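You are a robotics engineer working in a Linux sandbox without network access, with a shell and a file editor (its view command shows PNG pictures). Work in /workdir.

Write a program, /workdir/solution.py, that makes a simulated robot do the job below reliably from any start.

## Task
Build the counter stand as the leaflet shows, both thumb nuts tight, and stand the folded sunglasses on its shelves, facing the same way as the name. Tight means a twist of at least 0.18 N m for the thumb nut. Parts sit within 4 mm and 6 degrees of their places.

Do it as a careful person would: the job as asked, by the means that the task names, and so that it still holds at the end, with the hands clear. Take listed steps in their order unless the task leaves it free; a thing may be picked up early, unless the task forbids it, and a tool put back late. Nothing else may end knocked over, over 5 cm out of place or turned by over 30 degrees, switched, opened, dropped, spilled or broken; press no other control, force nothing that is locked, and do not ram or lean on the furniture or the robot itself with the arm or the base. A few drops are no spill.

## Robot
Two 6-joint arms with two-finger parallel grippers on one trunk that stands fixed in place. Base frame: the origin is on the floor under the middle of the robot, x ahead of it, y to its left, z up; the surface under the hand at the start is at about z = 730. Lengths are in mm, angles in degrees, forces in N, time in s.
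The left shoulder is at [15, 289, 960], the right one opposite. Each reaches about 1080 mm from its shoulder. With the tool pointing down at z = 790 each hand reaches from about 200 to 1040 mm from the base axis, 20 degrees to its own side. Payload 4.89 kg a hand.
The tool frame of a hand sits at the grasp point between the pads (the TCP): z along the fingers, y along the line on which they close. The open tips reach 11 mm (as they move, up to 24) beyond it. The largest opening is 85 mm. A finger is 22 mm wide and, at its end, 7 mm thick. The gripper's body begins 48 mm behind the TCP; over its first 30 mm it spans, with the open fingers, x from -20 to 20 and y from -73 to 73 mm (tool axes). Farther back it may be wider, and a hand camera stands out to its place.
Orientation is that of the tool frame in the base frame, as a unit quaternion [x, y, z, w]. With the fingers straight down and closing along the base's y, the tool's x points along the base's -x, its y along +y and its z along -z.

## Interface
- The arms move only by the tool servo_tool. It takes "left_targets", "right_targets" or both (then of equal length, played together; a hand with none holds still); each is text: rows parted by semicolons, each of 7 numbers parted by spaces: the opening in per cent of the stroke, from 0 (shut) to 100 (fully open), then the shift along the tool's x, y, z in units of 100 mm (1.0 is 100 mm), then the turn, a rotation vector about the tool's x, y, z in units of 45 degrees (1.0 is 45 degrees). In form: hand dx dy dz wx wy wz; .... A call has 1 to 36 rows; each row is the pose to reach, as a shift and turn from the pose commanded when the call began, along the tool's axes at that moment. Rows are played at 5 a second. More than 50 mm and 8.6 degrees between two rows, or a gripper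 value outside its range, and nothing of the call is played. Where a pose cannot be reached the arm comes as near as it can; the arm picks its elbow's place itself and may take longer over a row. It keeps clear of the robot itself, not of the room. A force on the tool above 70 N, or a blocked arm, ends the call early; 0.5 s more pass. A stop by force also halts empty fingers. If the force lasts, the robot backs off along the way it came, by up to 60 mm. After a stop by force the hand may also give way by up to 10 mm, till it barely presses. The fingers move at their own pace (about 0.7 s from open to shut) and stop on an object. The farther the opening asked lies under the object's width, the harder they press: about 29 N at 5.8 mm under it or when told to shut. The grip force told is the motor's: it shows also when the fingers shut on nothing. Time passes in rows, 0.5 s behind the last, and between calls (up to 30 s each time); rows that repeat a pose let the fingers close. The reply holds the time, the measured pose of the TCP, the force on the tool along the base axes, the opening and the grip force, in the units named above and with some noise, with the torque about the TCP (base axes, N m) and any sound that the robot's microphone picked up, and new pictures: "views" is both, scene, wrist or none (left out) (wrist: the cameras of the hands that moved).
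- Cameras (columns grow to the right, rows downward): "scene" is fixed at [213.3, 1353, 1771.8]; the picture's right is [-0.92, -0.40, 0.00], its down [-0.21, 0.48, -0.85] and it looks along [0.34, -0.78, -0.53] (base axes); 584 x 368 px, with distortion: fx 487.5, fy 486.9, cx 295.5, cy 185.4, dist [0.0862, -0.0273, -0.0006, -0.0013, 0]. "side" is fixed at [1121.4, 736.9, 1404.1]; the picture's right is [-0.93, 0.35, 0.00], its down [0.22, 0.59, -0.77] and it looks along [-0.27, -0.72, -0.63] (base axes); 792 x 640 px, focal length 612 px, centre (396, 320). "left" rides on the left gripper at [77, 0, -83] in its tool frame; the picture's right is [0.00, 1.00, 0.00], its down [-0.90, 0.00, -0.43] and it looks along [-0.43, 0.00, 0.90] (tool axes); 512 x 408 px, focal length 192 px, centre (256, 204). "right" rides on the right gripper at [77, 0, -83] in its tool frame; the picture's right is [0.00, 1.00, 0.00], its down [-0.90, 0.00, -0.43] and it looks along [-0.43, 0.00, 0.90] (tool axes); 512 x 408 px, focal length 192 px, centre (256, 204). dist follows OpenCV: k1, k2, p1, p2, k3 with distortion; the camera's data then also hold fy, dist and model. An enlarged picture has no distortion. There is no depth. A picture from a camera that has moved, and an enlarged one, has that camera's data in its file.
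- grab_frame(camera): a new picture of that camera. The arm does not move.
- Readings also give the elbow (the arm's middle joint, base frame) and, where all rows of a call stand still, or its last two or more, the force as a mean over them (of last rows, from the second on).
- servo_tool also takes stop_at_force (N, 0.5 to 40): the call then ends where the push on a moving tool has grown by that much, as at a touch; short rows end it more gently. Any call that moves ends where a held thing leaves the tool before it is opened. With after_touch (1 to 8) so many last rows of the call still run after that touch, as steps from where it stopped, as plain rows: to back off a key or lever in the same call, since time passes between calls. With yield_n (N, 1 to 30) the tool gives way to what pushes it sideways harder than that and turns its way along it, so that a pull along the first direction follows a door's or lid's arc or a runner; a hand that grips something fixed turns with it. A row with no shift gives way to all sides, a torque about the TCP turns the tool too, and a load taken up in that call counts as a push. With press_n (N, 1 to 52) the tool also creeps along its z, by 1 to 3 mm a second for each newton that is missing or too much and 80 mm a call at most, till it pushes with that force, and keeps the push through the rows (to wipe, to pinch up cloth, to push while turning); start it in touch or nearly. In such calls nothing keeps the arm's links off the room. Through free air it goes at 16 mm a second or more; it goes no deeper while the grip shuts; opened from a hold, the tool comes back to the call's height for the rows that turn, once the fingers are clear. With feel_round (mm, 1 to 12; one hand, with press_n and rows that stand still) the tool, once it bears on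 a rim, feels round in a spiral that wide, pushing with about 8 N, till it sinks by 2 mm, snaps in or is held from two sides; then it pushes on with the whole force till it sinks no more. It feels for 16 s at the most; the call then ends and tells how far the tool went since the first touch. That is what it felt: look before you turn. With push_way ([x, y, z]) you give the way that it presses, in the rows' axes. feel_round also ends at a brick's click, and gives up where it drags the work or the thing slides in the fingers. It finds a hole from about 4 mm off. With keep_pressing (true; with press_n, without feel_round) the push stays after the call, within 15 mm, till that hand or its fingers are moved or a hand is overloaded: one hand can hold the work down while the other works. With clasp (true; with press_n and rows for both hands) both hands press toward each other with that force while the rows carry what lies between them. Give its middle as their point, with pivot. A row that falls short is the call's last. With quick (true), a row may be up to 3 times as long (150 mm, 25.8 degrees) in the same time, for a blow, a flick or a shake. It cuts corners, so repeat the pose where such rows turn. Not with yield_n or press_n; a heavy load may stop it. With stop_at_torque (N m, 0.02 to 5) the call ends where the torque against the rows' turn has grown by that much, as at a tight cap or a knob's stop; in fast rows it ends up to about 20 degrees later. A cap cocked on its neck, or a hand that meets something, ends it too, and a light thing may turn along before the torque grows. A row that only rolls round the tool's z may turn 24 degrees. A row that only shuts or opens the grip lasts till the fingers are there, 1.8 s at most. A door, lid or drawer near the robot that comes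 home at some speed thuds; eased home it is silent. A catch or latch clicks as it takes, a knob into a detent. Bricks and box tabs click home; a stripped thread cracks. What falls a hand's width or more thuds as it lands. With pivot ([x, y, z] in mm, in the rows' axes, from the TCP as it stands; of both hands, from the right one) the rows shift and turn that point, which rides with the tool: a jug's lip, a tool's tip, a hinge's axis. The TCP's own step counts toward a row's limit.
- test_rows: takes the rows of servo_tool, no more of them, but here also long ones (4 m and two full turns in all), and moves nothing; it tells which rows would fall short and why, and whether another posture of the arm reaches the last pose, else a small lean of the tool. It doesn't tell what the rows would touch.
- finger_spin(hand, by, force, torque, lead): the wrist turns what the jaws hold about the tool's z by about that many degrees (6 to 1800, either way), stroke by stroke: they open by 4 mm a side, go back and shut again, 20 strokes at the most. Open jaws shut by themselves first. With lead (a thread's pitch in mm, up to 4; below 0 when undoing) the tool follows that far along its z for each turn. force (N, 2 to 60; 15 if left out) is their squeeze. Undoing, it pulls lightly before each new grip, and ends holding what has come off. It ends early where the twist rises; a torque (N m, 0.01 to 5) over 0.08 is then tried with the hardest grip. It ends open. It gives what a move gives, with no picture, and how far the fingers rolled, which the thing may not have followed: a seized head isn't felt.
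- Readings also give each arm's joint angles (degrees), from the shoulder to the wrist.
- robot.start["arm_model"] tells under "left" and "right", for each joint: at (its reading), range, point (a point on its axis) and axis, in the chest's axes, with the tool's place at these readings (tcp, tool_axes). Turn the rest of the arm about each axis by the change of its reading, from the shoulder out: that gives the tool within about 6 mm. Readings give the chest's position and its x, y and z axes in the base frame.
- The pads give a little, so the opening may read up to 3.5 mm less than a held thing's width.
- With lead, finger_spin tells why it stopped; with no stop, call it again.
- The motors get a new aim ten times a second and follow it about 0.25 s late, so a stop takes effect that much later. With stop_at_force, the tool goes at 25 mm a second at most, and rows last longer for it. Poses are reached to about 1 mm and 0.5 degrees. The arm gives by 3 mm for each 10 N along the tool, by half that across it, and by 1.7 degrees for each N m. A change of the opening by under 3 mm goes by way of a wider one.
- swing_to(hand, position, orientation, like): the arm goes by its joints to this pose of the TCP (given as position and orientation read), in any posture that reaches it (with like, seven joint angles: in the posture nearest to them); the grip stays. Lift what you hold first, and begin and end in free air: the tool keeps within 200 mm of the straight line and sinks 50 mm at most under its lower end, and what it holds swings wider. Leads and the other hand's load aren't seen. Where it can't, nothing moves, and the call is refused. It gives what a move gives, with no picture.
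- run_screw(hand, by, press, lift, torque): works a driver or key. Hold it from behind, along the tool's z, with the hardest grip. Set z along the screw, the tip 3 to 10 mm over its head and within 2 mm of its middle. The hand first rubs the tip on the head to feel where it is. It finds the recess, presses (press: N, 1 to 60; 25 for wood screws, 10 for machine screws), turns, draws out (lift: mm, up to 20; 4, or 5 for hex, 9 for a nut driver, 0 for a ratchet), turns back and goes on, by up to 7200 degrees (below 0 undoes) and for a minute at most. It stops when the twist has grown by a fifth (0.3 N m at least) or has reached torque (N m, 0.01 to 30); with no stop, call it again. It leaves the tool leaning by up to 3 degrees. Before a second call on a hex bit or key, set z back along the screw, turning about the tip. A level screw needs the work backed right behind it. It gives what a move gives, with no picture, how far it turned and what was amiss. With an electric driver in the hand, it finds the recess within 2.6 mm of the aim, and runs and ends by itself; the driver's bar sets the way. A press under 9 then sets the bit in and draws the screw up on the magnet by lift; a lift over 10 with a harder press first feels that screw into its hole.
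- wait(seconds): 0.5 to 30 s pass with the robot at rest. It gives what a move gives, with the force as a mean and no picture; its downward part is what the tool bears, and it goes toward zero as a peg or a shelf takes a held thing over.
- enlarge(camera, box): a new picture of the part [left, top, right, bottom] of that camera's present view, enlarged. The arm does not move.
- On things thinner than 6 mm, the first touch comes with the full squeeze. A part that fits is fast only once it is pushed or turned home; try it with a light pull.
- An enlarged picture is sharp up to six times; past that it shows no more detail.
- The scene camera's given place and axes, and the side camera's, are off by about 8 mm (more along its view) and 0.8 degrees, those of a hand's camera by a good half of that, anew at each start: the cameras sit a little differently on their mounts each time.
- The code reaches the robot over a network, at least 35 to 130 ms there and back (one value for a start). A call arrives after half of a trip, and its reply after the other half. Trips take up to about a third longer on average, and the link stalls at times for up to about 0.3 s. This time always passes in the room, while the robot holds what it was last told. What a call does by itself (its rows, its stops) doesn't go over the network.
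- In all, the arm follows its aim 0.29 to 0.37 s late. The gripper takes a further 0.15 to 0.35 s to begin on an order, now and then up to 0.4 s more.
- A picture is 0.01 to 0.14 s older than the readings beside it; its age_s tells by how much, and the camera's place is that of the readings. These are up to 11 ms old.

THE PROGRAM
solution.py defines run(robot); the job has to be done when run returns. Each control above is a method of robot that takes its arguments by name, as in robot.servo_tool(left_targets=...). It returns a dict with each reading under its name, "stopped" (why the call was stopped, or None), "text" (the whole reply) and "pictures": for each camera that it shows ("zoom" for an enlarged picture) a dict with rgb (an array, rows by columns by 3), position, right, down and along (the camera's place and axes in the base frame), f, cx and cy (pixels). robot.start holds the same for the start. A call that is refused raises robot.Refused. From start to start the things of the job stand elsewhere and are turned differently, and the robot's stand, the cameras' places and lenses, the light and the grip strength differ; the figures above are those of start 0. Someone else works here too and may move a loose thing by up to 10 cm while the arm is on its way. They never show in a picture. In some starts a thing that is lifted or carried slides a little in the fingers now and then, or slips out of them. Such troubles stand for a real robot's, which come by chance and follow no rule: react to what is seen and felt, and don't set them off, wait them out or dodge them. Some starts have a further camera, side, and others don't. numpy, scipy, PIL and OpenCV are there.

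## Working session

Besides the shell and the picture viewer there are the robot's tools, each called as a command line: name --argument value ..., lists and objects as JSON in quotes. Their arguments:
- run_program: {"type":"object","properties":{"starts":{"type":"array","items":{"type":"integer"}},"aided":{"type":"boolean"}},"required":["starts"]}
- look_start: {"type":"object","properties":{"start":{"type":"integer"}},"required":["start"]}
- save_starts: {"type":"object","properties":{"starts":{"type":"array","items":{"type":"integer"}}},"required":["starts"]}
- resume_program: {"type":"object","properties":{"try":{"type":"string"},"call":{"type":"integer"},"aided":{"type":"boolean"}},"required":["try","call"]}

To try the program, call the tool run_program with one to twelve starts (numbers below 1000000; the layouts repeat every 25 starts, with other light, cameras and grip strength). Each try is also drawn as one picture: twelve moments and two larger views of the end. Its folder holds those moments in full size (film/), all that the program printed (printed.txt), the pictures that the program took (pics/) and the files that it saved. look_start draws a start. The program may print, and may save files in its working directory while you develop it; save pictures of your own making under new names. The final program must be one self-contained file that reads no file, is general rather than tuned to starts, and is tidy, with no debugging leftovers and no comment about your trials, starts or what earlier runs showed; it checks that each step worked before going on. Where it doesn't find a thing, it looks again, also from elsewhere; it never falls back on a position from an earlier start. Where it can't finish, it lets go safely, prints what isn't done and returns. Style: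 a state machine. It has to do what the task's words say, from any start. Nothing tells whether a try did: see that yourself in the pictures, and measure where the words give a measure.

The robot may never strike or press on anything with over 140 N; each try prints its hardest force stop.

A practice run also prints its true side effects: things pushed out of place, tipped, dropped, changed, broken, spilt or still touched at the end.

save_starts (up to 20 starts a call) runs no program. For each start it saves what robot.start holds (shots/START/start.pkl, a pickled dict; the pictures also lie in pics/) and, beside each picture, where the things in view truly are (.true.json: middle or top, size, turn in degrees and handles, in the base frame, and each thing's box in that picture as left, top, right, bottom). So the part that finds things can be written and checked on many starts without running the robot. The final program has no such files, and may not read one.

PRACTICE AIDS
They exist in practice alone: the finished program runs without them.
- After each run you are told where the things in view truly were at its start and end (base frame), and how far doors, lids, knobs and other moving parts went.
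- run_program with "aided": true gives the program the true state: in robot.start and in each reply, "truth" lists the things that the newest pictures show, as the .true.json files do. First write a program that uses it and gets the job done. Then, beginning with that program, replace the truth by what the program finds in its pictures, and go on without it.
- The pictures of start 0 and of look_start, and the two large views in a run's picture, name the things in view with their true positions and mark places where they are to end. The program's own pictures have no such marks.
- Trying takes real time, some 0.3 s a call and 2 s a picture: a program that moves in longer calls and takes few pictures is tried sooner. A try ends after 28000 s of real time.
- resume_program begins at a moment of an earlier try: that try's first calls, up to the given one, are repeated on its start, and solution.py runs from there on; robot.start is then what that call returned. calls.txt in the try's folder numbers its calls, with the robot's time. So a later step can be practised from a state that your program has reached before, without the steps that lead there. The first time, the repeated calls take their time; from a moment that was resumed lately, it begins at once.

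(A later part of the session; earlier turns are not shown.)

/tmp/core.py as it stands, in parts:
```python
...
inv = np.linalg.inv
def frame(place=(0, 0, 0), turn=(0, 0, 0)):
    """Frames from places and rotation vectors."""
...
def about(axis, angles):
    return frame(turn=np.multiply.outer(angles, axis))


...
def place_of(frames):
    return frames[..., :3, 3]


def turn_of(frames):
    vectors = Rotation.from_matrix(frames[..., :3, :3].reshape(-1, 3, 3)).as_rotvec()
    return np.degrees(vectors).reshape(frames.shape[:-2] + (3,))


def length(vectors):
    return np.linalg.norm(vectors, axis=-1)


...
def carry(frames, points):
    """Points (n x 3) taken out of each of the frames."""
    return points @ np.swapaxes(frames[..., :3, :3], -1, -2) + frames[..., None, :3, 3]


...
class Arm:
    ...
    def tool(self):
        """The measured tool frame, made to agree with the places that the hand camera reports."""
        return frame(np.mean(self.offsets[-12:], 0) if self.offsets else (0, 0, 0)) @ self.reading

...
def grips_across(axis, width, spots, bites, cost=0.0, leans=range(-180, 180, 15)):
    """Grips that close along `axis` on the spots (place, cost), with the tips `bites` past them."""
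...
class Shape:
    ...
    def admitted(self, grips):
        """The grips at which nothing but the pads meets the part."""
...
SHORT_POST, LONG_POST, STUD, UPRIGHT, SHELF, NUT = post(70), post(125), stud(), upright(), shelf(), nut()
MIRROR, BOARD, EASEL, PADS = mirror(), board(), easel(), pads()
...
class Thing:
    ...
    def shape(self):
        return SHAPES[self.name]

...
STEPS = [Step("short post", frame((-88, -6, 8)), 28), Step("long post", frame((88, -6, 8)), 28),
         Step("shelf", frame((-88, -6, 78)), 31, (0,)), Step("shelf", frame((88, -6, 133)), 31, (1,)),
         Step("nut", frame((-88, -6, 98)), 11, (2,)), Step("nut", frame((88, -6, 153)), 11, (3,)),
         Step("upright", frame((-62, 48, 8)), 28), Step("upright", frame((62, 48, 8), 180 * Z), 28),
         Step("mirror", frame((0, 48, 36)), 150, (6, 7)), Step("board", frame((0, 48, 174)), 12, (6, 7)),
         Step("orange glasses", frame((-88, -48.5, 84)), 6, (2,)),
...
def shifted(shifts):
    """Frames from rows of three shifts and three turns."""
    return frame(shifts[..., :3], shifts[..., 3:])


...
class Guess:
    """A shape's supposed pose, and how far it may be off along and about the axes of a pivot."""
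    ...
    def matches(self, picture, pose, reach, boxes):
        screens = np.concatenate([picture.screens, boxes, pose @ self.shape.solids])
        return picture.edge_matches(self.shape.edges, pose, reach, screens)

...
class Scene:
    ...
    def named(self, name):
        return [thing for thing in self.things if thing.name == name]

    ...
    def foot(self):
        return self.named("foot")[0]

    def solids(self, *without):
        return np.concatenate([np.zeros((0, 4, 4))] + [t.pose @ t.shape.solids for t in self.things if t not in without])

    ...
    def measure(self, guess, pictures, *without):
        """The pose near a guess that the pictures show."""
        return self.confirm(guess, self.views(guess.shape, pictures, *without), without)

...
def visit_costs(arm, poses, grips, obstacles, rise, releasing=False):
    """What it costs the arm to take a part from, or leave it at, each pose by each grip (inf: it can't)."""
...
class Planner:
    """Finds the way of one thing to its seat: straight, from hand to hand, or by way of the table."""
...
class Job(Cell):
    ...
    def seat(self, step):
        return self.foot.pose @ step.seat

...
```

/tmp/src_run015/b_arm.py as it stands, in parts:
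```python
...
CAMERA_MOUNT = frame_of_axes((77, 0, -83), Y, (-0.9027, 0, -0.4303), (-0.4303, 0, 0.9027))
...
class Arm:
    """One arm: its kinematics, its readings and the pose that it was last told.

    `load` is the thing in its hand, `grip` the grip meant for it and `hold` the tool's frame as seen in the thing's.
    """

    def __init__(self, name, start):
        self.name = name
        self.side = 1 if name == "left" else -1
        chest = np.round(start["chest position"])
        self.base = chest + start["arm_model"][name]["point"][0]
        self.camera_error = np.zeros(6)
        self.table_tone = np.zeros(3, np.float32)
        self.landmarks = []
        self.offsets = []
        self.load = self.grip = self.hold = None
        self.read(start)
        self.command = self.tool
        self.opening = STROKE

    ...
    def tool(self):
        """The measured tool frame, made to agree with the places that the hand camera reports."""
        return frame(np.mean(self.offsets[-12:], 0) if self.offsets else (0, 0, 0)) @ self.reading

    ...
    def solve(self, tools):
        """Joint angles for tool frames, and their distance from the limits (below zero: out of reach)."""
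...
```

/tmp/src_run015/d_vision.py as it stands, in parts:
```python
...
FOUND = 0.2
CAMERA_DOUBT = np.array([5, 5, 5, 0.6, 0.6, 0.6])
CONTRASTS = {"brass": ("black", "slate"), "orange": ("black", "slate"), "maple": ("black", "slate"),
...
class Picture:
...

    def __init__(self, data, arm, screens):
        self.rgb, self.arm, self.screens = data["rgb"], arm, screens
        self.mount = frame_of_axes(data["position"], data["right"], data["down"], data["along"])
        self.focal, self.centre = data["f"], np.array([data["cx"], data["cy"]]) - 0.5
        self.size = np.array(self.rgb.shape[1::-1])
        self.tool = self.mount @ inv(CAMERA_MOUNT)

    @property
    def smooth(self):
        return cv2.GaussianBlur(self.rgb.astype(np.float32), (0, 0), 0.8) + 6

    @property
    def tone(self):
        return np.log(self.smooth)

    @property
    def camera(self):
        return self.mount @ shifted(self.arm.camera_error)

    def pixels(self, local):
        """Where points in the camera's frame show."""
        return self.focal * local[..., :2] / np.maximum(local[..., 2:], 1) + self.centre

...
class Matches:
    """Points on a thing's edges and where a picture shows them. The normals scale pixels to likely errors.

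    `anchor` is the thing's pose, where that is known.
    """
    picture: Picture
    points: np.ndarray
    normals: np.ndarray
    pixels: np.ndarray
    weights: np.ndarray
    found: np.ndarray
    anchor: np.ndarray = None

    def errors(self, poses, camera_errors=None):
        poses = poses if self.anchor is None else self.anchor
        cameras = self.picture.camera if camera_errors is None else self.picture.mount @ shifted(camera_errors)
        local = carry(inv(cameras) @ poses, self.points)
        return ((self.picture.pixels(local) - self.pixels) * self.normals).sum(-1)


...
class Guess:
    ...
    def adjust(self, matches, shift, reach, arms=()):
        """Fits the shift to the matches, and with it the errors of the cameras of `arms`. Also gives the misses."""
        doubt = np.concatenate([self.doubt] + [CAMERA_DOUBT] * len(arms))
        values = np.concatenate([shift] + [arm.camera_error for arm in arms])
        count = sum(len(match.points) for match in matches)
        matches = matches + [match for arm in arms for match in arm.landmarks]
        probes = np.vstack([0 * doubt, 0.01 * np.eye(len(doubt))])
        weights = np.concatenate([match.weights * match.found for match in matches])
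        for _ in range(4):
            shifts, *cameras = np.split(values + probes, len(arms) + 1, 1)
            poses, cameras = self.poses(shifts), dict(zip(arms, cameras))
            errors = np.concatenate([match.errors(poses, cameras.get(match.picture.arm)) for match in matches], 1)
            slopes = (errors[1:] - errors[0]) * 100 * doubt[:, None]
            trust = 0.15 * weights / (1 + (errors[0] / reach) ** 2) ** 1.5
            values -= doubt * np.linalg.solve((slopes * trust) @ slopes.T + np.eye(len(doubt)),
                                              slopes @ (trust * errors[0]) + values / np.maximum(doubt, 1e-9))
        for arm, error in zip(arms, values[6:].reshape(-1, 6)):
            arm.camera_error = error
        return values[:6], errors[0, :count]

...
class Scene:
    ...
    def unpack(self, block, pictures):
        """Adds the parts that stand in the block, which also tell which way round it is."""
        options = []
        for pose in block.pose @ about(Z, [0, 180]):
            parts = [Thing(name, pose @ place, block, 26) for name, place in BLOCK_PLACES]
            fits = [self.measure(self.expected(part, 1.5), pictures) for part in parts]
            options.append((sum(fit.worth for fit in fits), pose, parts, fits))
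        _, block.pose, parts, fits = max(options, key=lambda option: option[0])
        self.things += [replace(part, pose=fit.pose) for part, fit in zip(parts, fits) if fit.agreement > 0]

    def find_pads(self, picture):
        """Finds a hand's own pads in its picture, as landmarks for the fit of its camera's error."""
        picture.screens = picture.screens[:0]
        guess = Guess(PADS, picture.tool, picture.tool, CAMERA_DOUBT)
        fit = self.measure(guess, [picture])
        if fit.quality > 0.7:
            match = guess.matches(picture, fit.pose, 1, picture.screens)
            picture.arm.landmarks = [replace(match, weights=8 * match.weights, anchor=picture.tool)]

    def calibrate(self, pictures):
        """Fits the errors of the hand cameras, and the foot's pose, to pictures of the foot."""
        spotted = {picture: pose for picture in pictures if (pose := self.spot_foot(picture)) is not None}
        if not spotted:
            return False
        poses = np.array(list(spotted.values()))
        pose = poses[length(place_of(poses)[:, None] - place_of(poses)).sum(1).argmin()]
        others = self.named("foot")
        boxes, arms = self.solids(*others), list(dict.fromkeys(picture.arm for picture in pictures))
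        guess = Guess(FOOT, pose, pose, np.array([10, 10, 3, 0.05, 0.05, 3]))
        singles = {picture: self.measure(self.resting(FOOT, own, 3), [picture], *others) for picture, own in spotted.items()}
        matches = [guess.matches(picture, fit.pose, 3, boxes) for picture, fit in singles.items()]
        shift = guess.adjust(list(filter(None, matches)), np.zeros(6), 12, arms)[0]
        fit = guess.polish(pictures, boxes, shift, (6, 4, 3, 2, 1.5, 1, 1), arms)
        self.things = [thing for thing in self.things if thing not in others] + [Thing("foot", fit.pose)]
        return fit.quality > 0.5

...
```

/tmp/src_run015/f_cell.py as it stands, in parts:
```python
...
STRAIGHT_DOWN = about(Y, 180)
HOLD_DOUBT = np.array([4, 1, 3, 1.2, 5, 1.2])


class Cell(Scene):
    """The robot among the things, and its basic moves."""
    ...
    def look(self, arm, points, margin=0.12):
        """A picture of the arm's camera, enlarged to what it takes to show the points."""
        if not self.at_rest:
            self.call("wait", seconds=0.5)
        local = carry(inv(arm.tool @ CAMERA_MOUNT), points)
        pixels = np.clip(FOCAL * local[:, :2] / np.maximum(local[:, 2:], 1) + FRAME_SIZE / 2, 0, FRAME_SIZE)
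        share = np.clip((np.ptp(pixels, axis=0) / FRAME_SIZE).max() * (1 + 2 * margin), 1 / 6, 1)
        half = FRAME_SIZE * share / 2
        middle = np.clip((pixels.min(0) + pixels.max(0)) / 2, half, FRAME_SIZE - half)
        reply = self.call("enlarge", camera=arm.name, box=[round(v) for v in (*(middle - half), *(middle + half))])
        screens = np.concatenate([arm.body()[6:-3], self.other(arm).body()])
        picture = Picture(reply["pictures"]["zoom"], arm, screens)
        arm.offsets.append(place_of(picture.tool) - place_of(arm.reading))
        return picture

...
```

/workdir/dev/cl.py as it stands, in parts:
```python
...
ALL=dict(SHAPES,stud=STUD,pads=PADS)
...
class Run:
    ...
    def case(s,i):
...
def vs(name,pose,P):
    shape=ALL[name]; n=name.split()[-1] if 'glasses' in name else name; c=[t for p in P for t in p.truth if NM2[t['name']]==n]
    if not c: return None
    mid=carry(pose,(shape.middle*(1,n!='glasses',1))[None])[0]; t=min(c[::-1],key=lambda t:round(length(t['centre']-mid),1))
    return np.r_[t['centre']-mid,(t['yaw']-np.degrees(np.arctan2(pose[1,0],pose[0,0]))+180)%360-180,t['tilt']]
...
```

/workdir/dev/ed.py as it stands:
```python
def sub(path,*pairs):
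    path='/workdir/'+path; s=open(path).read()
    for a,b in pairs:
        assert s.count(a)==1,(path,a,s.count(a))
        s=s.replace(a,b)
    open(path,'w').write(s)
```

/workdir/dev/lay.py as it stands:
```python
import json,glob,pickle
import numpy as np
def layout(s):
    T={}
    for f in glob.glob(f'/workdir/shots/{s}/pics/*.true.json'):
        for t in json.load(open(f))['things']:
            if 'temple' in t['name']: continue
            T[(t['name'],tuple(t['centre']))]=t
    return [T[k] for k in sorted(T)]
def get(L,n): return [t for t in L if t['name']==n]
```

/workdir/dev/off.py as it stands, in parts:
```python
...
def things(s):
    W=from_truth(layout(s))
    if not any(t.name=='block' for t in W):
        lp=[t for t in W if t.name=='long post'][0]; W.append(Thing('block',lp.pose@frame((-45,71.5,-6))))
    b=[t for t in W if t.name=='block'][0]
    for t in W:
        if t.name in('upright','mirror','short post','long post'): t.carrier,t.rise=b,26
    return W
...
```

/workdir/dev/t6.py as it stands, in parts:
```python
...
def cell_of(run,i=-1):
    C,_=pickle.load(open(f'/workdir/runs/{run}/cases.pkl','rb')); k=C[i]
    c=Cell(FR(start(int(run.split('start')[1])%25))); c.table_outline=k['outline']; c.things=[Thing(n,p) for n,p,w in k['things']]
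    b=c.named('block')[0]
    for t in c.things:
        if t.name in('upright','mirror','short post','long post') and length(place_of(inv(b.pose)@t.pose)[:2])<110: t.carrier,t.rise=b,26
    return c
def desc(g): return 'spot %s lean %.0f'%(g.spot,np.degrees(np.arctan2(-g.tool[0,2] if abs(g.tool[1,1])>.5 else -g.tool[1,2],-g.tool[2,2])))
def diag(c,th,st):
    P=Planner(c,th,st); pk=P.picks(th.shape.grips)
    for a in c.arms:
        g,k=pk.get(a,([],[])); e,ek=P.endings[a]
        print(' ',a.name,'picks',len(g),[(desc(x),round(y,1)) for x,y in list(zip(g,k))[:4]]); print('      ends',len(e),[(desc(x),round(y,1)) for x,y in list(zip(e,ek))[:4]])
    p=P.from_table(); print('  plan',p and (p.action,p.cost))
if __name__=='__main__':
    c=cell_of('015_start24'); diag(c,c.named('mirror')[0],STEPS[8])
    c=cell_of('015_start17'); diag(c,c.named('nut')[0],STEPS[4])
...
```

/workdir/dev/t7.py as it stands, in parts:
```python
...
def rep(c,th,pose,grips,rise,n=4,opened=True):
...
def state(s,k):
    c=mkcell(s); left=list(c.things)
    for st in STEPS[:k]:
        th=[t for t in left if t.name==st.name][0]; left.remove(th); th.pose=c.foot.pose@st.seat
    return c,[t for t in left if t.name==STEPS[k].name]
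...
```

```bash
cd /workdir/dev; cat > cal3.py <<'E'
"""which error model explains truth-vs-picture residuals?"""
from cl import *
from scipy.optimize import least_squares
import multiprocessing as mp
def data(run):
    R=Run(run); D=[]; seen=set()
    for i,c in enumerate(R.C):
        if c['kind']=='calibrate' and c['state']=='align_cameras': items=[(p,) for p in c['pics']]
        elif c['kind']=='measure' and c['state'] in('approach','take','identify') and c['fit']['agreement']>.5 and 'glasses' not in c['shape']: items=[(p,) for p in c['pics']]
        else: continue
        S,g,P,wo=R.case(i); sh=ALL[c['shape']]
        for p in P:
            pose=c['fit']['pose']; v=vs(c['shape'],pose,[p])
            if v is None or v[4]>0 or length(v[:3])>9: continue
            wo=wo or S.named('foot')
            f=S.measure(Guess(sh,pose,pose,np.array([2,2,1.5,.1,.1,.5])),[p],*wo)
            if f.quality<.6: continue
            m=Guess(sh,pose,pose,0).matches(p,f.pose,1,S.solids(*wo))
            if m is None or (m.weights*m.found).sum()<15: continue
            T=frame(v[:3])@pose
            D.append(dict(arm=p.arm.name,name=c['shape'],state=c['state'],mount=p.mount,f=p.focal,c=p.centre,pts=carry(T,m.points),n=m.normals,px=m.pixels,w=m.weights*m.found,key=c['shape']+str(np.round(place_of(T)/12))))
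    return D,R.C[-1]['cams']
def res(d,x,dx=0):
    cam=frame(x[6:9])@d['mount']@shifted(x[:6]); L=carry(inv(cam),d['pts']+dx); u=d['f']*(1+x[9]/100)*L[:,:2]/L[:,2:]+d['c']
    return ((u-d['px'])*d['n']).sum(1)*np.sqrt(d['w']/d['w'].sum()*20)
def one(run):
    D,cams=data(run); pickle.dump((D,cams),open(f'/tmp/cal3_{run}.pkl','wb')); out=[run]; keys=sorted({d['key'] for d in D})
    for label,free in(('as run',[]),('mount',range(6)),('+base',range(9)),('+f',[0,1,2,3,4,5,9])):
        free=list(free); x0=np.array([np.r_[cams[a][0],0,0,0,0] for a in('left','right')]); k=2*len(free)
        def un(v):
            x=x0.copy(); x[:,free]+=v[:k].reshape(2,-1); return x,dict(zip(keys,v[k:].reshape(-1,3)))
        def fun(v):
            x,dx=un(v); return np.concatenate([res(d,x[int(d['arm']=='right')],dx[d['key']]) for d in D]+[v[k:]/.3*3])
        r=least_squares(fun,np.zeros(k+3*len(keys)),loss='soft_l1',f_scale=.5,max_nfev=15); x,_=un(r.x)
        out.append('  %-7s cost %.0f n%d  L %s  R %s'%(label,r.cost,len(D),x[0].round(2),x[1].round(2)))
    return '\n'.join(out)
if __name__=='__main__': print(*mp.Pool(2).map(one,['015_start%d'%s for s in(8,4,11,1,15,9)],1),sep='\n')
E
time python cal3.py
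```

```text
import 2.5
015_start8
  as run  cost 368 n33  L [-1.16  3.44  3.06 -0.12 -0.02  0.22  0.    0.    0.    0.  ]  R [ 0.55 -5.84  7.15 -0.29  0.18  0.02  0.    0.    0.    0.  ]
  mount   cost 333 n33  L [-1.15  2.68  2.85 -0.24 -0.03  0.2   0.    0.    0.    0.  ]  R [ 0.82 -6.54  6.46 -0.42  0.1   0.01  0.    0.    0.    0.  ]
  +base   cost 253 n33  L [-1.43  3.18  2.54 -0.21  0.03  0.24  0.49 -0.42 -0.49  0.  ]  R [ 0.75 -6.3   6.75 -0.37  0.06 -0.01  0.5   0.89  0.2   0.  ]
  +f      cost 333 n33  L [-1.18  2.67  2.96 -0.24 -0.02  0.2   0.    0.    0.   -0.06]  R [ 0.86 -6.55  6.6  -0.42  0.09  0.01  0.    0.    0.   -0.08]
015_start4
  as run  cost 403 n24  L [-0.71  1.76 -4.12  0.74  0.04  0.1   0.    0.    0.    0.  ]  R [ -1.67   1.02 -14.84  -0.08  -0.05   0.15   0.     0.     0.     0.  ]
  mount   cost 293 n24  L [-1.38  2.03 -4.34  0.77  0.15  0.16  0.    0.    0.    0.  ]  R [ -1.16  -0.99 -15.57  -0.36  -0.09   0.16   0.     0.     0.     0.  ]
  +base   cost 172 n24  L [-0.6   2.09 -4.52  0.77  0.04  0.1  -0.64  0.3  -0.81  0.  ]  R [ -1.66  -1.16 -15.12  -0.35   0.     0.16  -0.6   -0.76   0.32   0.  ]
  +f      cost 292 n24  L [-1.43  1.99 -4.12  0.76  0.17  0.16  0.    0.    0.   -0.11]  R [ -1.    -1.07 -15.06  -0.38  -0.13   0.16   0.     0.     0.    -0.25]
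015_start11
  as run  cost 243 n26  L [ 0.42 -0.83  0.43  0.15  0.46  0.18  0.    0.    0.    0.  ]  R [-2.34 -4.64  0.66  0.08  0.04  0.27  0.    0.    0.    0.  ]
  mount   cost 231 n26  L [ 0.24 -1.29  0.34  0.1   0.46  0.21  0.    0.    0.    0.  ]  R [-2.33 -4.3   0.57  0.13  0.04  0.28  0.    0.    0.    0.  ]
  +base   cost 154 n26  L [ 0.67 -0.51 -0.01  0.23  0.41  0.2  -0.27  0.18 -0.57  0.  ]  R [-2.19 -4.75  1.    0.1   0.05  0.31 -1.4  -0.49  0.3   0.  ]
  +f      cost 230 n26  L [ 0.25 -1.29  0.3   0.1   0.46  0.21  0.    0.    0.    0.02]  R [-2.38 -4.29  0.41  0.14  0.05  0.28  0.    0.    0.    0.08]
015_start1
  as run  cost 421 n37  L [ -0.53  -6.53 -11.11   0.32  -0.04  -0.01   0.     0.     0.     0.  ]  R [-3.57  0.34 -6.48 -0.5   0.18 -0.33  0.    0.    0.    0.  ]
  mount   cost 373 n37  L [ -0.21  -6.91 -11.72   0.22  -0.04  -0.08   0.     0.     0.     0.  ]  R [-3.1  -0.34 -7.16 -0.63  0.1  -0.32  0.    0.    0.    0.  ]
  +base   cost 240 n37  L [ -0.94  -7.03 -12.08   0.16   0.08  -0.07  -0.28  -0.61  -0.49   0.  ]  R [-3.16  0.34 -7.27 -0.54  0.1  -0.38  0.73  0.31 -0.11  0.  ]
  +f      cost 372 n37  L [ -0.22  -6.91 -11.62   0.22  -0.04  -0.08   0.     0.     0.    -0.05]  R [-3.04 -0.37 -6.9  -0.63  0.09 -0.32  0.    0.    0.   -0.13]
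015_start15
  as run  cost 343 n31  L [ 3.09  0.97 -7.54  0.    0.52 -0.1   0.    0.    0.    0.  ]  R [-0.24 -2.62  8.32 -0.1  -0.31 -0.14  0.    0.    0.    0.  ]
  mount   cost 315 n31  L [ 3.02  0.75 -7.35  0.01  0.49 -0.1   0.    0.    0.    0.  ]  R [-0.37 -3.01  8.07 -0.2  -0.31 -0.13  0.    0.    0.    0.  ]
  +base   cost 227 n31  L [ 3.04  1.   -8.3  -0.02  0.47 -0.07  0.6   0.76 -1.15  0.  ]  R [-0.49 -3.63  8.95 -0.23 -0.26 -0.09 -0.43 -0.13  0.64  0.  ]
  +f      cost 303 n31  L [ 3.28  0.93 -8.91  0.04  0.42 -0.09  0.    0.    0.    0.64]  R [-0.38 -3.09  8.07 -0.21 -0.3  -0.12  0.    0.    0.   -0.02]
015_start9
  as run  cost 454 n38  L [ 1.35 -4.79  4.46  0.07  0.39 -0.02  0.    0.    0.    0.  ]  R [ 6.6   0.85 -0.4   0.4  -0.31  0.29  0.    0.    0.    0.  ]
  mount   cost 399 n38  L [ 0.75 -5.65  4.1  -0.04  0.46  0.05  0.    0.    0.    0.  ]  R [ 6.23  0.72 -0.93  0.34 -0.26  0.28  0.    0.    0.    0.  ]
  +base   cost 301 n38  L [ 1.05 -4.79  3.14  0.07  0.41  0.03  0.72  0.56 -1.15  0.  ]  R [ 6.38  0.25 -0.39  0.3  -0.27  0.32 -0.73  0.15  0.6   0.  ]
  +f      cost 398 n38  L [ 0.87 -5.61  3.66 -0.03  0.43  0.05  0.    0.    0.    0.22]  R [ 6.22  0.72 -1.02  0.34 -0.25  0.28  0.    0.    0.    0.05]
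real	1m47.539s
user	3m2.535s
sys	0m1.295s
```

```bash
cd /workdir/dev; python off.py 2>/dev/null | tail -1 | cut -c1-50; python - <<'E'
from off import *
for s in range(25):
    W=things(s); f=lambda n:' '.join('%4d,%4d|%4d'%(*carry(t.pose,t.shape.middle[None])[0,:2],turn_of(t.pose)[2]) for t in W if t.name==n)
    print('%2d'%s,'F',f('foot'),'B',f('block'),'D',f('board'),'S',f('shelf'),'N',' '.join('%4d,%4d'%tuple(t.pose[:2,3]) for t in W if t.name=='nut'))
E
```

```text
BOARD 300 352 554
import 1.7
 0 F  832,-104|  71 B  808, 196| -86 D 1116,-389|-117 S  760,-460| 105  949,-441| -91 N  637,-238  654,-422
 1 F  877, -65|  96 B  874, 338| -78 D 1092,-254|-130 S  752,-398|-131  946,-379|  66 N  703,-214  750,  61
 2 F  830, -75| 107 B  761, 243| -66 D 1067,-334|-157 S  757,-516| -43  897,-380| -89 N  729,-334  816,-345
 3 F  852,-107| -89 B  845, 238| -94 D 1049,-285|   4 S  761,-425|-175 1024,-129|  39 N  745,-242  841,-333
 4 F  882,-177|  -2 B  831, 196| -98 D 1100,-356| 126 S  783,-370| -82  944,-425|-109 N  663,-327  707,-498
 5 F  851,-104| -91 B  828, 185| -87 D 1041,-467| -68 S  775,-359|  -8 1060,-248|-176 N  651,-468  746,-159
 6 F  882,-125|-100 B  747, 228| -92 D 1038,-437|  -9 S  774,-444| -76  897,-429| -94 N  642,-173  733,-147
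 7 F  839,  -2| -94 B  886, 317| -76 D 1065,-163|  73 S  739,-355| 112  932,-380| -76 N  740,-482  793,-212
 8 F  848, -50| -89 B  805, 227| -94 D 1031,-134|  23 S  778,-412|  69  944,-342|  66 N  731,-259  741, -92
 9 F  852, -65|  91 B  847, 239| -75 D 1049, -80| -91 S  873,-409| -36 1023,-221| 174 N  652,-428  744,-205
10 F  811, -24| -81 B  839, 298| -72 D 1038,-386|-107 S  881,-360| 148  981, -71| 105 N  704,-343  755,-263
11 F  812, -32| -83 B  744, 316|-105 D  984,-288|   8 S  849,-434|   8 1049, -76|-138 N  630, -72  642,-304
12 F  846,  35| -89 B  784, 342| -70 D 1103,-280| -55 S  751,-281|  71  938,-301| -96 N  640,-319  866,-365
13 F  852, -59| -91 B  850, 248| -66 D 1037,-149|  72 S  748,-479|  -4 1050,-390|-111 N  723,-366  840,-333
14 F  836, -34|  80 B  843, 270| -73 D 1032,-299| -85 S  778,-378|-107 1021, -56| -59 N  682,-440  916,-264
15 F  893,-100| -78 B  766, 240| -92 D 1099,-220|-156 S  765,-440| -58  951,-414|-105 N  673,-311  725,-268
16 F  822,  32|-100 B  811, 354|-107 D 1022, -82| -64 S  824,-283| -86 1040,-257| -19 N  673,-244  883,-437
17 F  938,-152| 177 B  842,  90| -64 D 1078,-375| -89 S  790,-474|  89  941,-404| -77 N  708,-497  728,-201
18 F  865,-101| -94 B  880, 249| -98 D 1023,-403|-127 S  759,-548|-100 1068,-219|  -4 N  721,-304  731, -75
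19 F  825,  22| -91 B  765, 352|-114 D  921,-334| 127 S 1002, -97|  12 1047,-292|  89 N  640, 147  788,-266
20 F  842, -26| -91 B  769, 336| -62 D 1009,-194| 124 S  777,-383|  78 1003,  -6|  87 N  649,-266  734,  21
21 F  859, -79| -91 B  862, 253| -78 D  800,-534| -43 S  858,-347|  92 1051,-166|  14 N  681,-314  749,-181
22 F  827,-128|  89 B  887, 227|-128 D  968,-367| -89 S  871,-409|-100 1095,-220|  84 N  637,   4  676,-422
23 F  833,-170| -94 B  841, 134| -87 D 1044,-300| 177 S  692,-604|  84  760,-449| -14 N  642,-252 1002,-523
24 F  811, -22| -82 B  862, 291|-100 D 1099,-254|  78 S  786,-334|-100  923,-363| -77 N  633,   2  648,-479
```

```bash
cd /workdir/dev; python - <<'E'
from t7 import *
c=cell_of('015_start24'); th=c.named('mirror')[0]; print(th.pose[:3,3],turn_of(th.pose),th.rise,[ (t.name,t.pose[:3,3]) for t in c.things if t.name in('block','easel')],turn_of(c.named('easel')[0].pose))
rep(c,th,th.pose,th.shape.grips,26,2)
c2,T=state(24,8); print(T[0].pose[:3,3]); diag(c2,T[0],STEPS[8])
for run in sorted(glob.glob('/workdir/runs/01[245]_*/cases.pkl')):
    c=cell_of(run.split('/')[-2]); e=c.named('easel')[0]; b=c.named('block')[0]; print(run.split('/')[-2],e.pose[:3,3],turn_of(e.pose)[2].round(),b.pose[:2,3])
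E
```

```text
import 2.1
[939.33 276.89 736.06] [  -1.9     2.27 -101.45] 26 [('easel', array([1044.26,  279.26,  730.  ])), ('block', array([860.88, 292.56, 730.  ]))] [ -0.    -0.   -96.85]
   left free spot (-44, 0, 70) lean 15 w 4 skew [0. 0. 0.] spare 13 room 10 [   2.   72.   23.   95.  105. -100.]
   left free spot (-44, 0, 70) lean 15 w 4 skew [0. 0. 0.] spare 13 room 10 [  2.  72.  23.  95. 105.  80.]
   left any spot (-44, 0, 70) lean 15 w 4 skew [0. 0. 0.] spare 13 room 10 [   2.   72.   23.   95.  105. -100.]
   left any spot (-44, 0, 70) lean 15 w 4 skew [0. 0. 0.] spare 13 room 10 [  2.  72.  23.  95. 105.  80.]
   right free spot (32, 0, 124) lean 50 w 4 skew [0. 0. 0.] spare -56 room 4 [ 21.  89.   0. 120.  49. 136.]
   right free spot (32, 0, 124) lean 50 w 4 skew [0. 0. 0.] spare -56 room 4 [ 21.  89.   0. 120.  49. -44.]
   right any spot (44, 0, 116) lean 60 w 4 skew [0. 0. 0.] spare -41 room -43 [ 19.  93.   0. 133.  41. -39.]
   right any spot (44, 0, 116) lean 60 w 4 skew [0. 0. 0.] spare -41 room -43 [ 19.  93.   0. 133.  41. 141.]
[944. 275. 736.]
  left picks 12 [('spot (-44, 0, 70) lean 15', np.float64(0.5)), ('spot (-44, 0, 70) lean 15', np.float64(0.5)), ('spot (44, 0, 70) lean -0', np.float64(0.8)), ('spot (44, 0, 70) lean -0', np.float64(0.8))]
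      ends 24 [('spot (0, 0, 116) lean -30', np.float64(0.2)), ('spot (0, 0, 116) lean 30', np.float64(0.2)), ('spot (0, 0, 116) lean -30', np.float64(0.2)), ('spot (0, 0, 116) lean 30', np.float64(0.2))]
  right picks 0 []
      ends 24 [('spot (-32, 0, 124) lean 45', np.float64(1.2)), ('spot (32, 0, 124) lean -45', np.float64(1.2)), ('spot (32, 0, 124) lean -45', np.float64(1.2)), ('spot (-32, 0, 124) lean 45', np.float64(1.2))]
  plan ('hand over', np.float64(9.363400802077736))
012_start0 [1019.6   269.01  730.  ] -93.0 [810.9  195.85]
012_start2 [1020.94  246.83  730.  ] -81.0 [761.87 241.76]
012_start3 [1011.11  240.85  730.  ] -96.0 [847.4  239.24]
012_start6 [1063.82   85.28  730.  ] -84.0 [744.08 226.69]
014_start10 [1011.59  264.76  730.  ] -81.0 [837.24 298.07]
014_start12 [1063.81  375.88  730.  ] -89.0 [782.9 343.4]
014_start13 [1049.52  270.16  730.  ] -82.0 [847.72 248.59]
014_start7 [1057.75  272.46  730.  ] -85.0 [885.22 318.22]
015_start1 [1064.61  374.59  730.  ] -91.0 [874.58 339.04]
015_start11 [1000.85  270.62  730.  ] -89.0 [745.85 318.43]
015_start15 [1050.8   170.72  730.  ] -85.0 [765.04 239.04]
015_start16 [1027.42  235.72  730.  ] -90.0 [809.89 353.76]
015_start17 [1065.1   262.74  730.  ] -98.0 [840.69  90.15]
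015_start24 [1044.26  279.26  730.  ] -97.0 [860.88 292.56]
015_start4 [1081.46  127.8   730.  ] -88.0 [830.65 197.41]
015_start5 [1007.58  102.7   730.  ] -74.0 [826.94 187.3 ]
015_start8 [1018.57  146.3   730.  ] -82.0 [803.5  228.91]
015_start9 [1047.47  262.06  730.  ] -98.0 [846.13 240.13]
```

```bash
cd /workdir/dev; python - <<'E'
from t7 import *
c=cell_of('015_start17'); th=c.named('nut')[0]; P=Planner(c,th,STEPS[4]); a=c.arms[1]
A=np.arange(-180,180,5); poses=c.foot.pose@STEPS[4].seat@about(Z,A)
G=[g for g in NUT.grips if g.spot==(0,0,15) and g.tool[2,2]<-.4]
k=visit_costs(a,poses,G,P.obstacles,27,True)
for g,col in zip(G,k.T):
    if np.isfinite(col).any(): print('%-28s'%desc(g),'%5.1f'%g.tool[0,0],''.join('#' if np.isfinite(x) else '.' for x in col))
c,T=state(14,3); th=T[0]
G=th.shape.admitted(grips_across(X,24,[((0,0,14),0)],[2,6],leans=range(-50,-25,2))+grips_across(X,24,[((0,0,14),0)],[2,6],leans=range(26,50,2))); rep(c,th,th.pose,G,15,6)
E
```

```text
import 2.9
spot (0, 0, 15) lean -60      -0.5 .......##########.......................................................
spot (0, 0, 15) lean -60       0.5 .......##########.......................................................
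spot (0, 0, 15) lean -50      -0.6 ....##.#########........................................................
spot (0, 0, 15) lean -50       0.6 .....#.#########........................................................
spot (0, 0, 15) lean -40      -0.8 ...############.........................................................
spot (0, 0, 15) lean -40       0.8 .....##########...................................................######
spot (0, 0, 15) lean -30      -0.9 #############.......................................................####
spot (0, 0, 15) lean -30       0.9 #....########.......................................................####
spot (0, 0, 15) lean 30       -0.9 ................................#####....########.......................
spot (0, 0, 15) lean 30        0.9 ................................#################.......................
spot (0, 0, 15) lean 40       -0.8 ..............................######.....##########.....................
spot (0, 0, 15) lean 40        0.8 .......................................############.....................
spot (0, 0, 15) lean 50       -0.6 .........................................#.#########....................
spot (0, 0, 15) lean 50        0.6 ........................................##.#########....................
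spot (0, 0, 15) lean 60       -0.5 ...........................................##########...................
spot (0, 0, 15) lean 60        0.5 ...........................................##########...................
   left free spot (0, 0, 14) lean -36 w 24 skew [0. 0. 0.] spare -87 room 3 [ 25.  93.   0. 115. 119.  49.]
   left free spot (0, 0, 14) lean -36 w 24 skew [0. 0. 0.] spare -87 room 3 [  25.   93.    0.  115.  119. -131.]
   left free spot (0, 0, 14) lean -34 w 24 skew [0. 0. 0.] spare -89 room 8 [ 25.  92.   0. 113. 117.  50.]
   left free spot (0, 0, 14) lean -34 w 24 skew [0. 0. 0.] spare -89 room 8 [  25.   92.    0.  113.  117. -130.]
   left free spot (0, 0, 14) lean -34 w 24 skew [0. 0. 0.] spare -91 room 4 [  25.   92.    0.  114.  117. -131.]
   left free spot (0, 0, 14) lean -34 w 24 skew [0. 0. 0.] spare -91 room 4 [ 25.  92.   0. 114. 117.  49.]
   left any spot (0, 0, 14) lean -48 w 24 skew [0. 0. 0.] spare -79 room -7 [ 27.  96.   0. 127. 129.  46.]
   left any spot (0, 0, 14) lean -48 w 24 skew [0. 0. 0.] spare -79 room -6 [  27.   96.    0.  127.  129. -134.]
   right free spot (0, 0, 14) lean -38 w 24 skew [0. 0. 0.] spare 17 room 3 [ 11.  84.  23. 143.  78. -16.]
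   right free spot (0, 0, 14) lean -38 w 24 skew [0. 0. 0.] spare 17 room 3 [ 11.  84.  23. 143.  78. 164.]
   right free spot (0, 0, 14) lean -36 w 24 skew [0. 0. 0.] spare 12 room 7 [ 11.  85.  20. 139.  79. -16.]
   right free spot (0, 0, 14) lean -36 w 24 skew [0. 0. 0.] spare 12 room 7 [ 11.  85.  20. 139.  79. 164.]
   right free spot (0, 0, 14) lean -36 w 24 skew [0. 0. 0.] spare 9 room 4 [ 11.  86.  17. 138.  79. 164.]
   right free spot (0, 0, 14) lean -36 w 24 skew [0. 0. 0.] spare 9 room 4 [ 11.  86.  17. 138.  79. -16.]
   right any spot (0, 0, 14) lean -48 w 24 skew [0. 0. 0.] spare 34 room -19 [ 10.  82.  33. 162.  75. -14.]
   right any spot (0, 0, 14) lean -48 w 24 skew [0. 0. 0.] spare 34 room -19 [ 10.  82.  33. 162.  75. 166.]
```

```bash
cd /workdir/dev; cat > /tmp/e1.py <<'E'
from ed import sub
sub('src/b_arm.py',
('''    `load` is the thing in its hand, `grip` the grip meant for it and `hold` the tool's frame as seen in the thing's.
''','''    `load` is the thing in its hand, `grip` the grip meant for it and `hold` the tool's frame as seen in the thing's.
    `errors` are the shift and turn of its camera on the mount, and the shift of the hand from where it reads.
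'''),
('self.camera_error = np.zeros(6)','self.errors = np.zeros(9)'),
('''        return frame(np.mean(self.offsets[-12:], 0) if self.offsets else (0, 0, 0)) @ self.reading''',
 '''        return frame(self.errors[6:] + (np.mean(self.offsets[-12:], 0) if self.offsets else 0)) @ self.reading'''))
sub('src/d_vision.py',
('CAMERA_DOUBT = np.array([5, 5, 5, 0.6, 0.6, 0.6])','ARM_DOUBT = np.array([4, 4, 8, 0.5, 0.5, 0.5, 0.8, 0.8, 0.8])'),
('''        self.tool = self.mount @ inv(CAMERA_MOUNT)

''','''
    @property
    def tool(self):
        return frame(self.arm.errors[6:]) @ self.mount @ inv(CAMERA_MOUNT)

'''),
('''        return self.mount @ shifted(self.arm.camera_error)
''','''        return self.camera_with(self.arm.errors)

    def camera_with(self, errors):
        return frame(errors[..., 6:]) @ self.mount @ shifted(errors[..., :6])
'''),
('''    `anchor` is the thing's pose, where that is known.
''','''    They are `on_hand` if the points are given in the frame of the tool that carries the camera.
'''),
('''    anchor: np.ndarray = None

    def errors(self, poses, camera_errors=None):
        poses = poses if self.anchor is None else self.anchor
        cameras = self.picture.camera if camera_errors is None else self.picture.mount @ shifted(camera_errors)
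        local = carry(inv(cameras) @ poses, self.points)
        return ((self.picture.pixels(local) - self.pixels) * self.normals).sum(-1)
''','''    on_hand: bool = False

    def misses(self, poses, errors):
        if self.on_hand:
            local = carry(inv(CAMERA_MOUNT @ shifted(errors[..., :6])), self.points)
        else:
            local = carry(inv(self.picture.camera_with(errors)) @ poses, self.points)
        return ((self.picture.pixels(local) - self.pixels) * self.normals).sum(-1)
'''),
('''"""Fits the shift to the matches, and with it the errors of the cameras of `arms`. Also gives the misses."""
        doubt = np.concatenate([self.doubt] + [CAMERA_DOUBT] * len(arms))
        values = np.concatenate([shift] + [arm.camera_error for arm in arms])''',
'''"""Fits the shift to the matches, and with it the errors of `arms`. Also gives the misses."""
        doubt = np.concatenate([self.doubt] + [ARM_DOUBT] * len(arms))
        values = np.concatenate([shift] + [arm.errors for arm in arms])'''),
('''            shifts, *cameras = np.split(values + probes, len(arms) + 1, 1)
            poses, cameras = self.poses(shifts), dict(zip(arms, cameras))
            errors = np.concatenate([match.errors(poses, cameras.get(match.picture.arm)) for match in matches], 1)
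            slopes = (errors[1:] - errors[0]) * 100 * doubt[:, None]
            trust = 0.15 * weights / (1 + (errors[0] / reach) ** 2) ** 1.5
            values -= doubt * np.linalg.solve((slopes * trust) @ slopes.T + np.eye(len(doubt)),
                                              slopes @ (trust * errors[0]) + values / np.maximum(doubt, 1e-9))
        for arm, error in zip(arms, values[6:].reshape(-1, 6)):
            arm.camera_error = error
        return values[:6], errors[0, :count]''',
'''            shifts, *errors = np.split(values + probes, range(6, len(doubt), 9), 1)
            poses, errors = self.poses(shifts), dict(zip(arms, errors))
            misses = np.hstack([match.misses(poses, errors.get(match.picture.arm, match.picture.arm.errors))
                                for match in matches])
            slopes = (misses[1:] - misses[0]) * 100 * doubt[:, None]
            trust = 0.15 * weights / (1 + (misses[0] / reach) ** 2) ** 1.5
            values -= doubt * np.linalg.solve((slopes * trust) @ slopes.T + np.eye(len(doubt)),
                                              slopes @ (trust * misses[0]) + values / np.maximum(doubt, 1e-9))
        for arm, errors in zip(arms, values[6:].reshape(-1, 9)):
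            arm.errors = errors
        return values[:6], misses[0, :count]'''),
('guess = Guess(PADS, picture.tool, picture.tool, CAMERA_DOUBT)','guess = Guess(PADS, picture.tool, picture.tool, np.repeat([6, 0.6], 3))'),
('anchor=picture.tool','on_hand=True'),
('"""Fits the errors of the hand cameras, and the foot\'s pose, to pictures of the foot."""','"""Fits the errors of the arms, and the foot\'s pose, to pictures of the foot."""'),
('''        self.things += [replace(part, pose=fit.pose) for part, fit in zip(parts, fits) if fit.agreement > 0]''',
 '''        self.things += [part for part, fit in zip(parts, fits) if fit.agreement > 0]'''))
sub('src/f_cell.py',
('''        arm.offsets.append(place_of(picture.tool) - place_of(arm.reading))''',
 '''        arm.offsets.append(place_of(picture.mount @ inv(CAMERA_MOUNT)) - place_of(arm.reading))'''),
('''HOLD_DOUBT = np.array([4, 1, 3, 1.2, 5, 1.2])
''','''HOLD_DOUBT = np.array([4, 1, 3, 1.2, 5, 1.2])
AIMS = frame(np.concatenate([[0 * X]] + [radius * about(Z, np.arange(count) * step)[:, :3, 0]
                                         for radius, count, step in ((1.8, 6, 120 + 60 * 0), (3.3, 12, 150))]))
'''))
E
sed -i 's/AIMS = frame(np.concatenate.*/AIMS = frame([1.05 * np.sqrt(k) * about(Z, 137.5 * k)[:3, 0] for k in (0, *range(2, 16))])/; /for radius, count, step in/d' /tmp/e1.py; cp /tmp/e1.py e_tmp.py; python e_tmp.py; rm e_tmp.py; sed -n 1,8p ../src/f_cell.py
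python - <<'E'
import numpy as np
for name,P in (('sun',np.array([1.05*np.sqrt(k)*np.exp(1j*np.radians(137.5*k)) for k in (0,*range(2,16))])),('sun2',np.array([.95*np.sqrt(k)*np.exp(1j*np.radians(137.5*k)) for k in (0,*range(2,18))]))):
  rng=np.random.default_rng(0); e=(rng.normal(size=20000)+1j*rng.normal(size=20000))*1.3
  for cap in(1.0,1.3,2.2):
    d=abs(e[:,None]-P)<cap; print(name,cap,'found %.3f'%d.any(1).mean(),'mean pecks %.1f'%(d.argmax(1)[d.any(1)].mean()+1),'max r %.1f'%abs(P).max())
E
```

```text
# ---------------------------------------------------------------------------- the robot in its cell

STRAIGHT_DOWN = about(Y, 180)
HOLD_DOUBT = np.array([4, 1, 3, 1.2, 5, 1.2])
AIMS = frame([1.05 * np.sqrt(k) * about(Z, 137.5 * k)[:3, 0] for k in (0, *range(2, 16))])


class Cell(Scene):
sun 1.0 found 0.773 mean pecks 3.6 max r 4.1
sun 1.3 found 0.966 mean pecks 3.2 max r 4.1
sun 2.2 found 1.000 mean pecks 1.6 max r 4.1
sun2 1.0 found 0.866 mean pecks 4.1 max r 3.9
sun2 1.3 found 0.988 mean pecks 3.3 max r 3.9
sun2 2.2 found 1.000 mean pecks 1.7 max r 3.9
```

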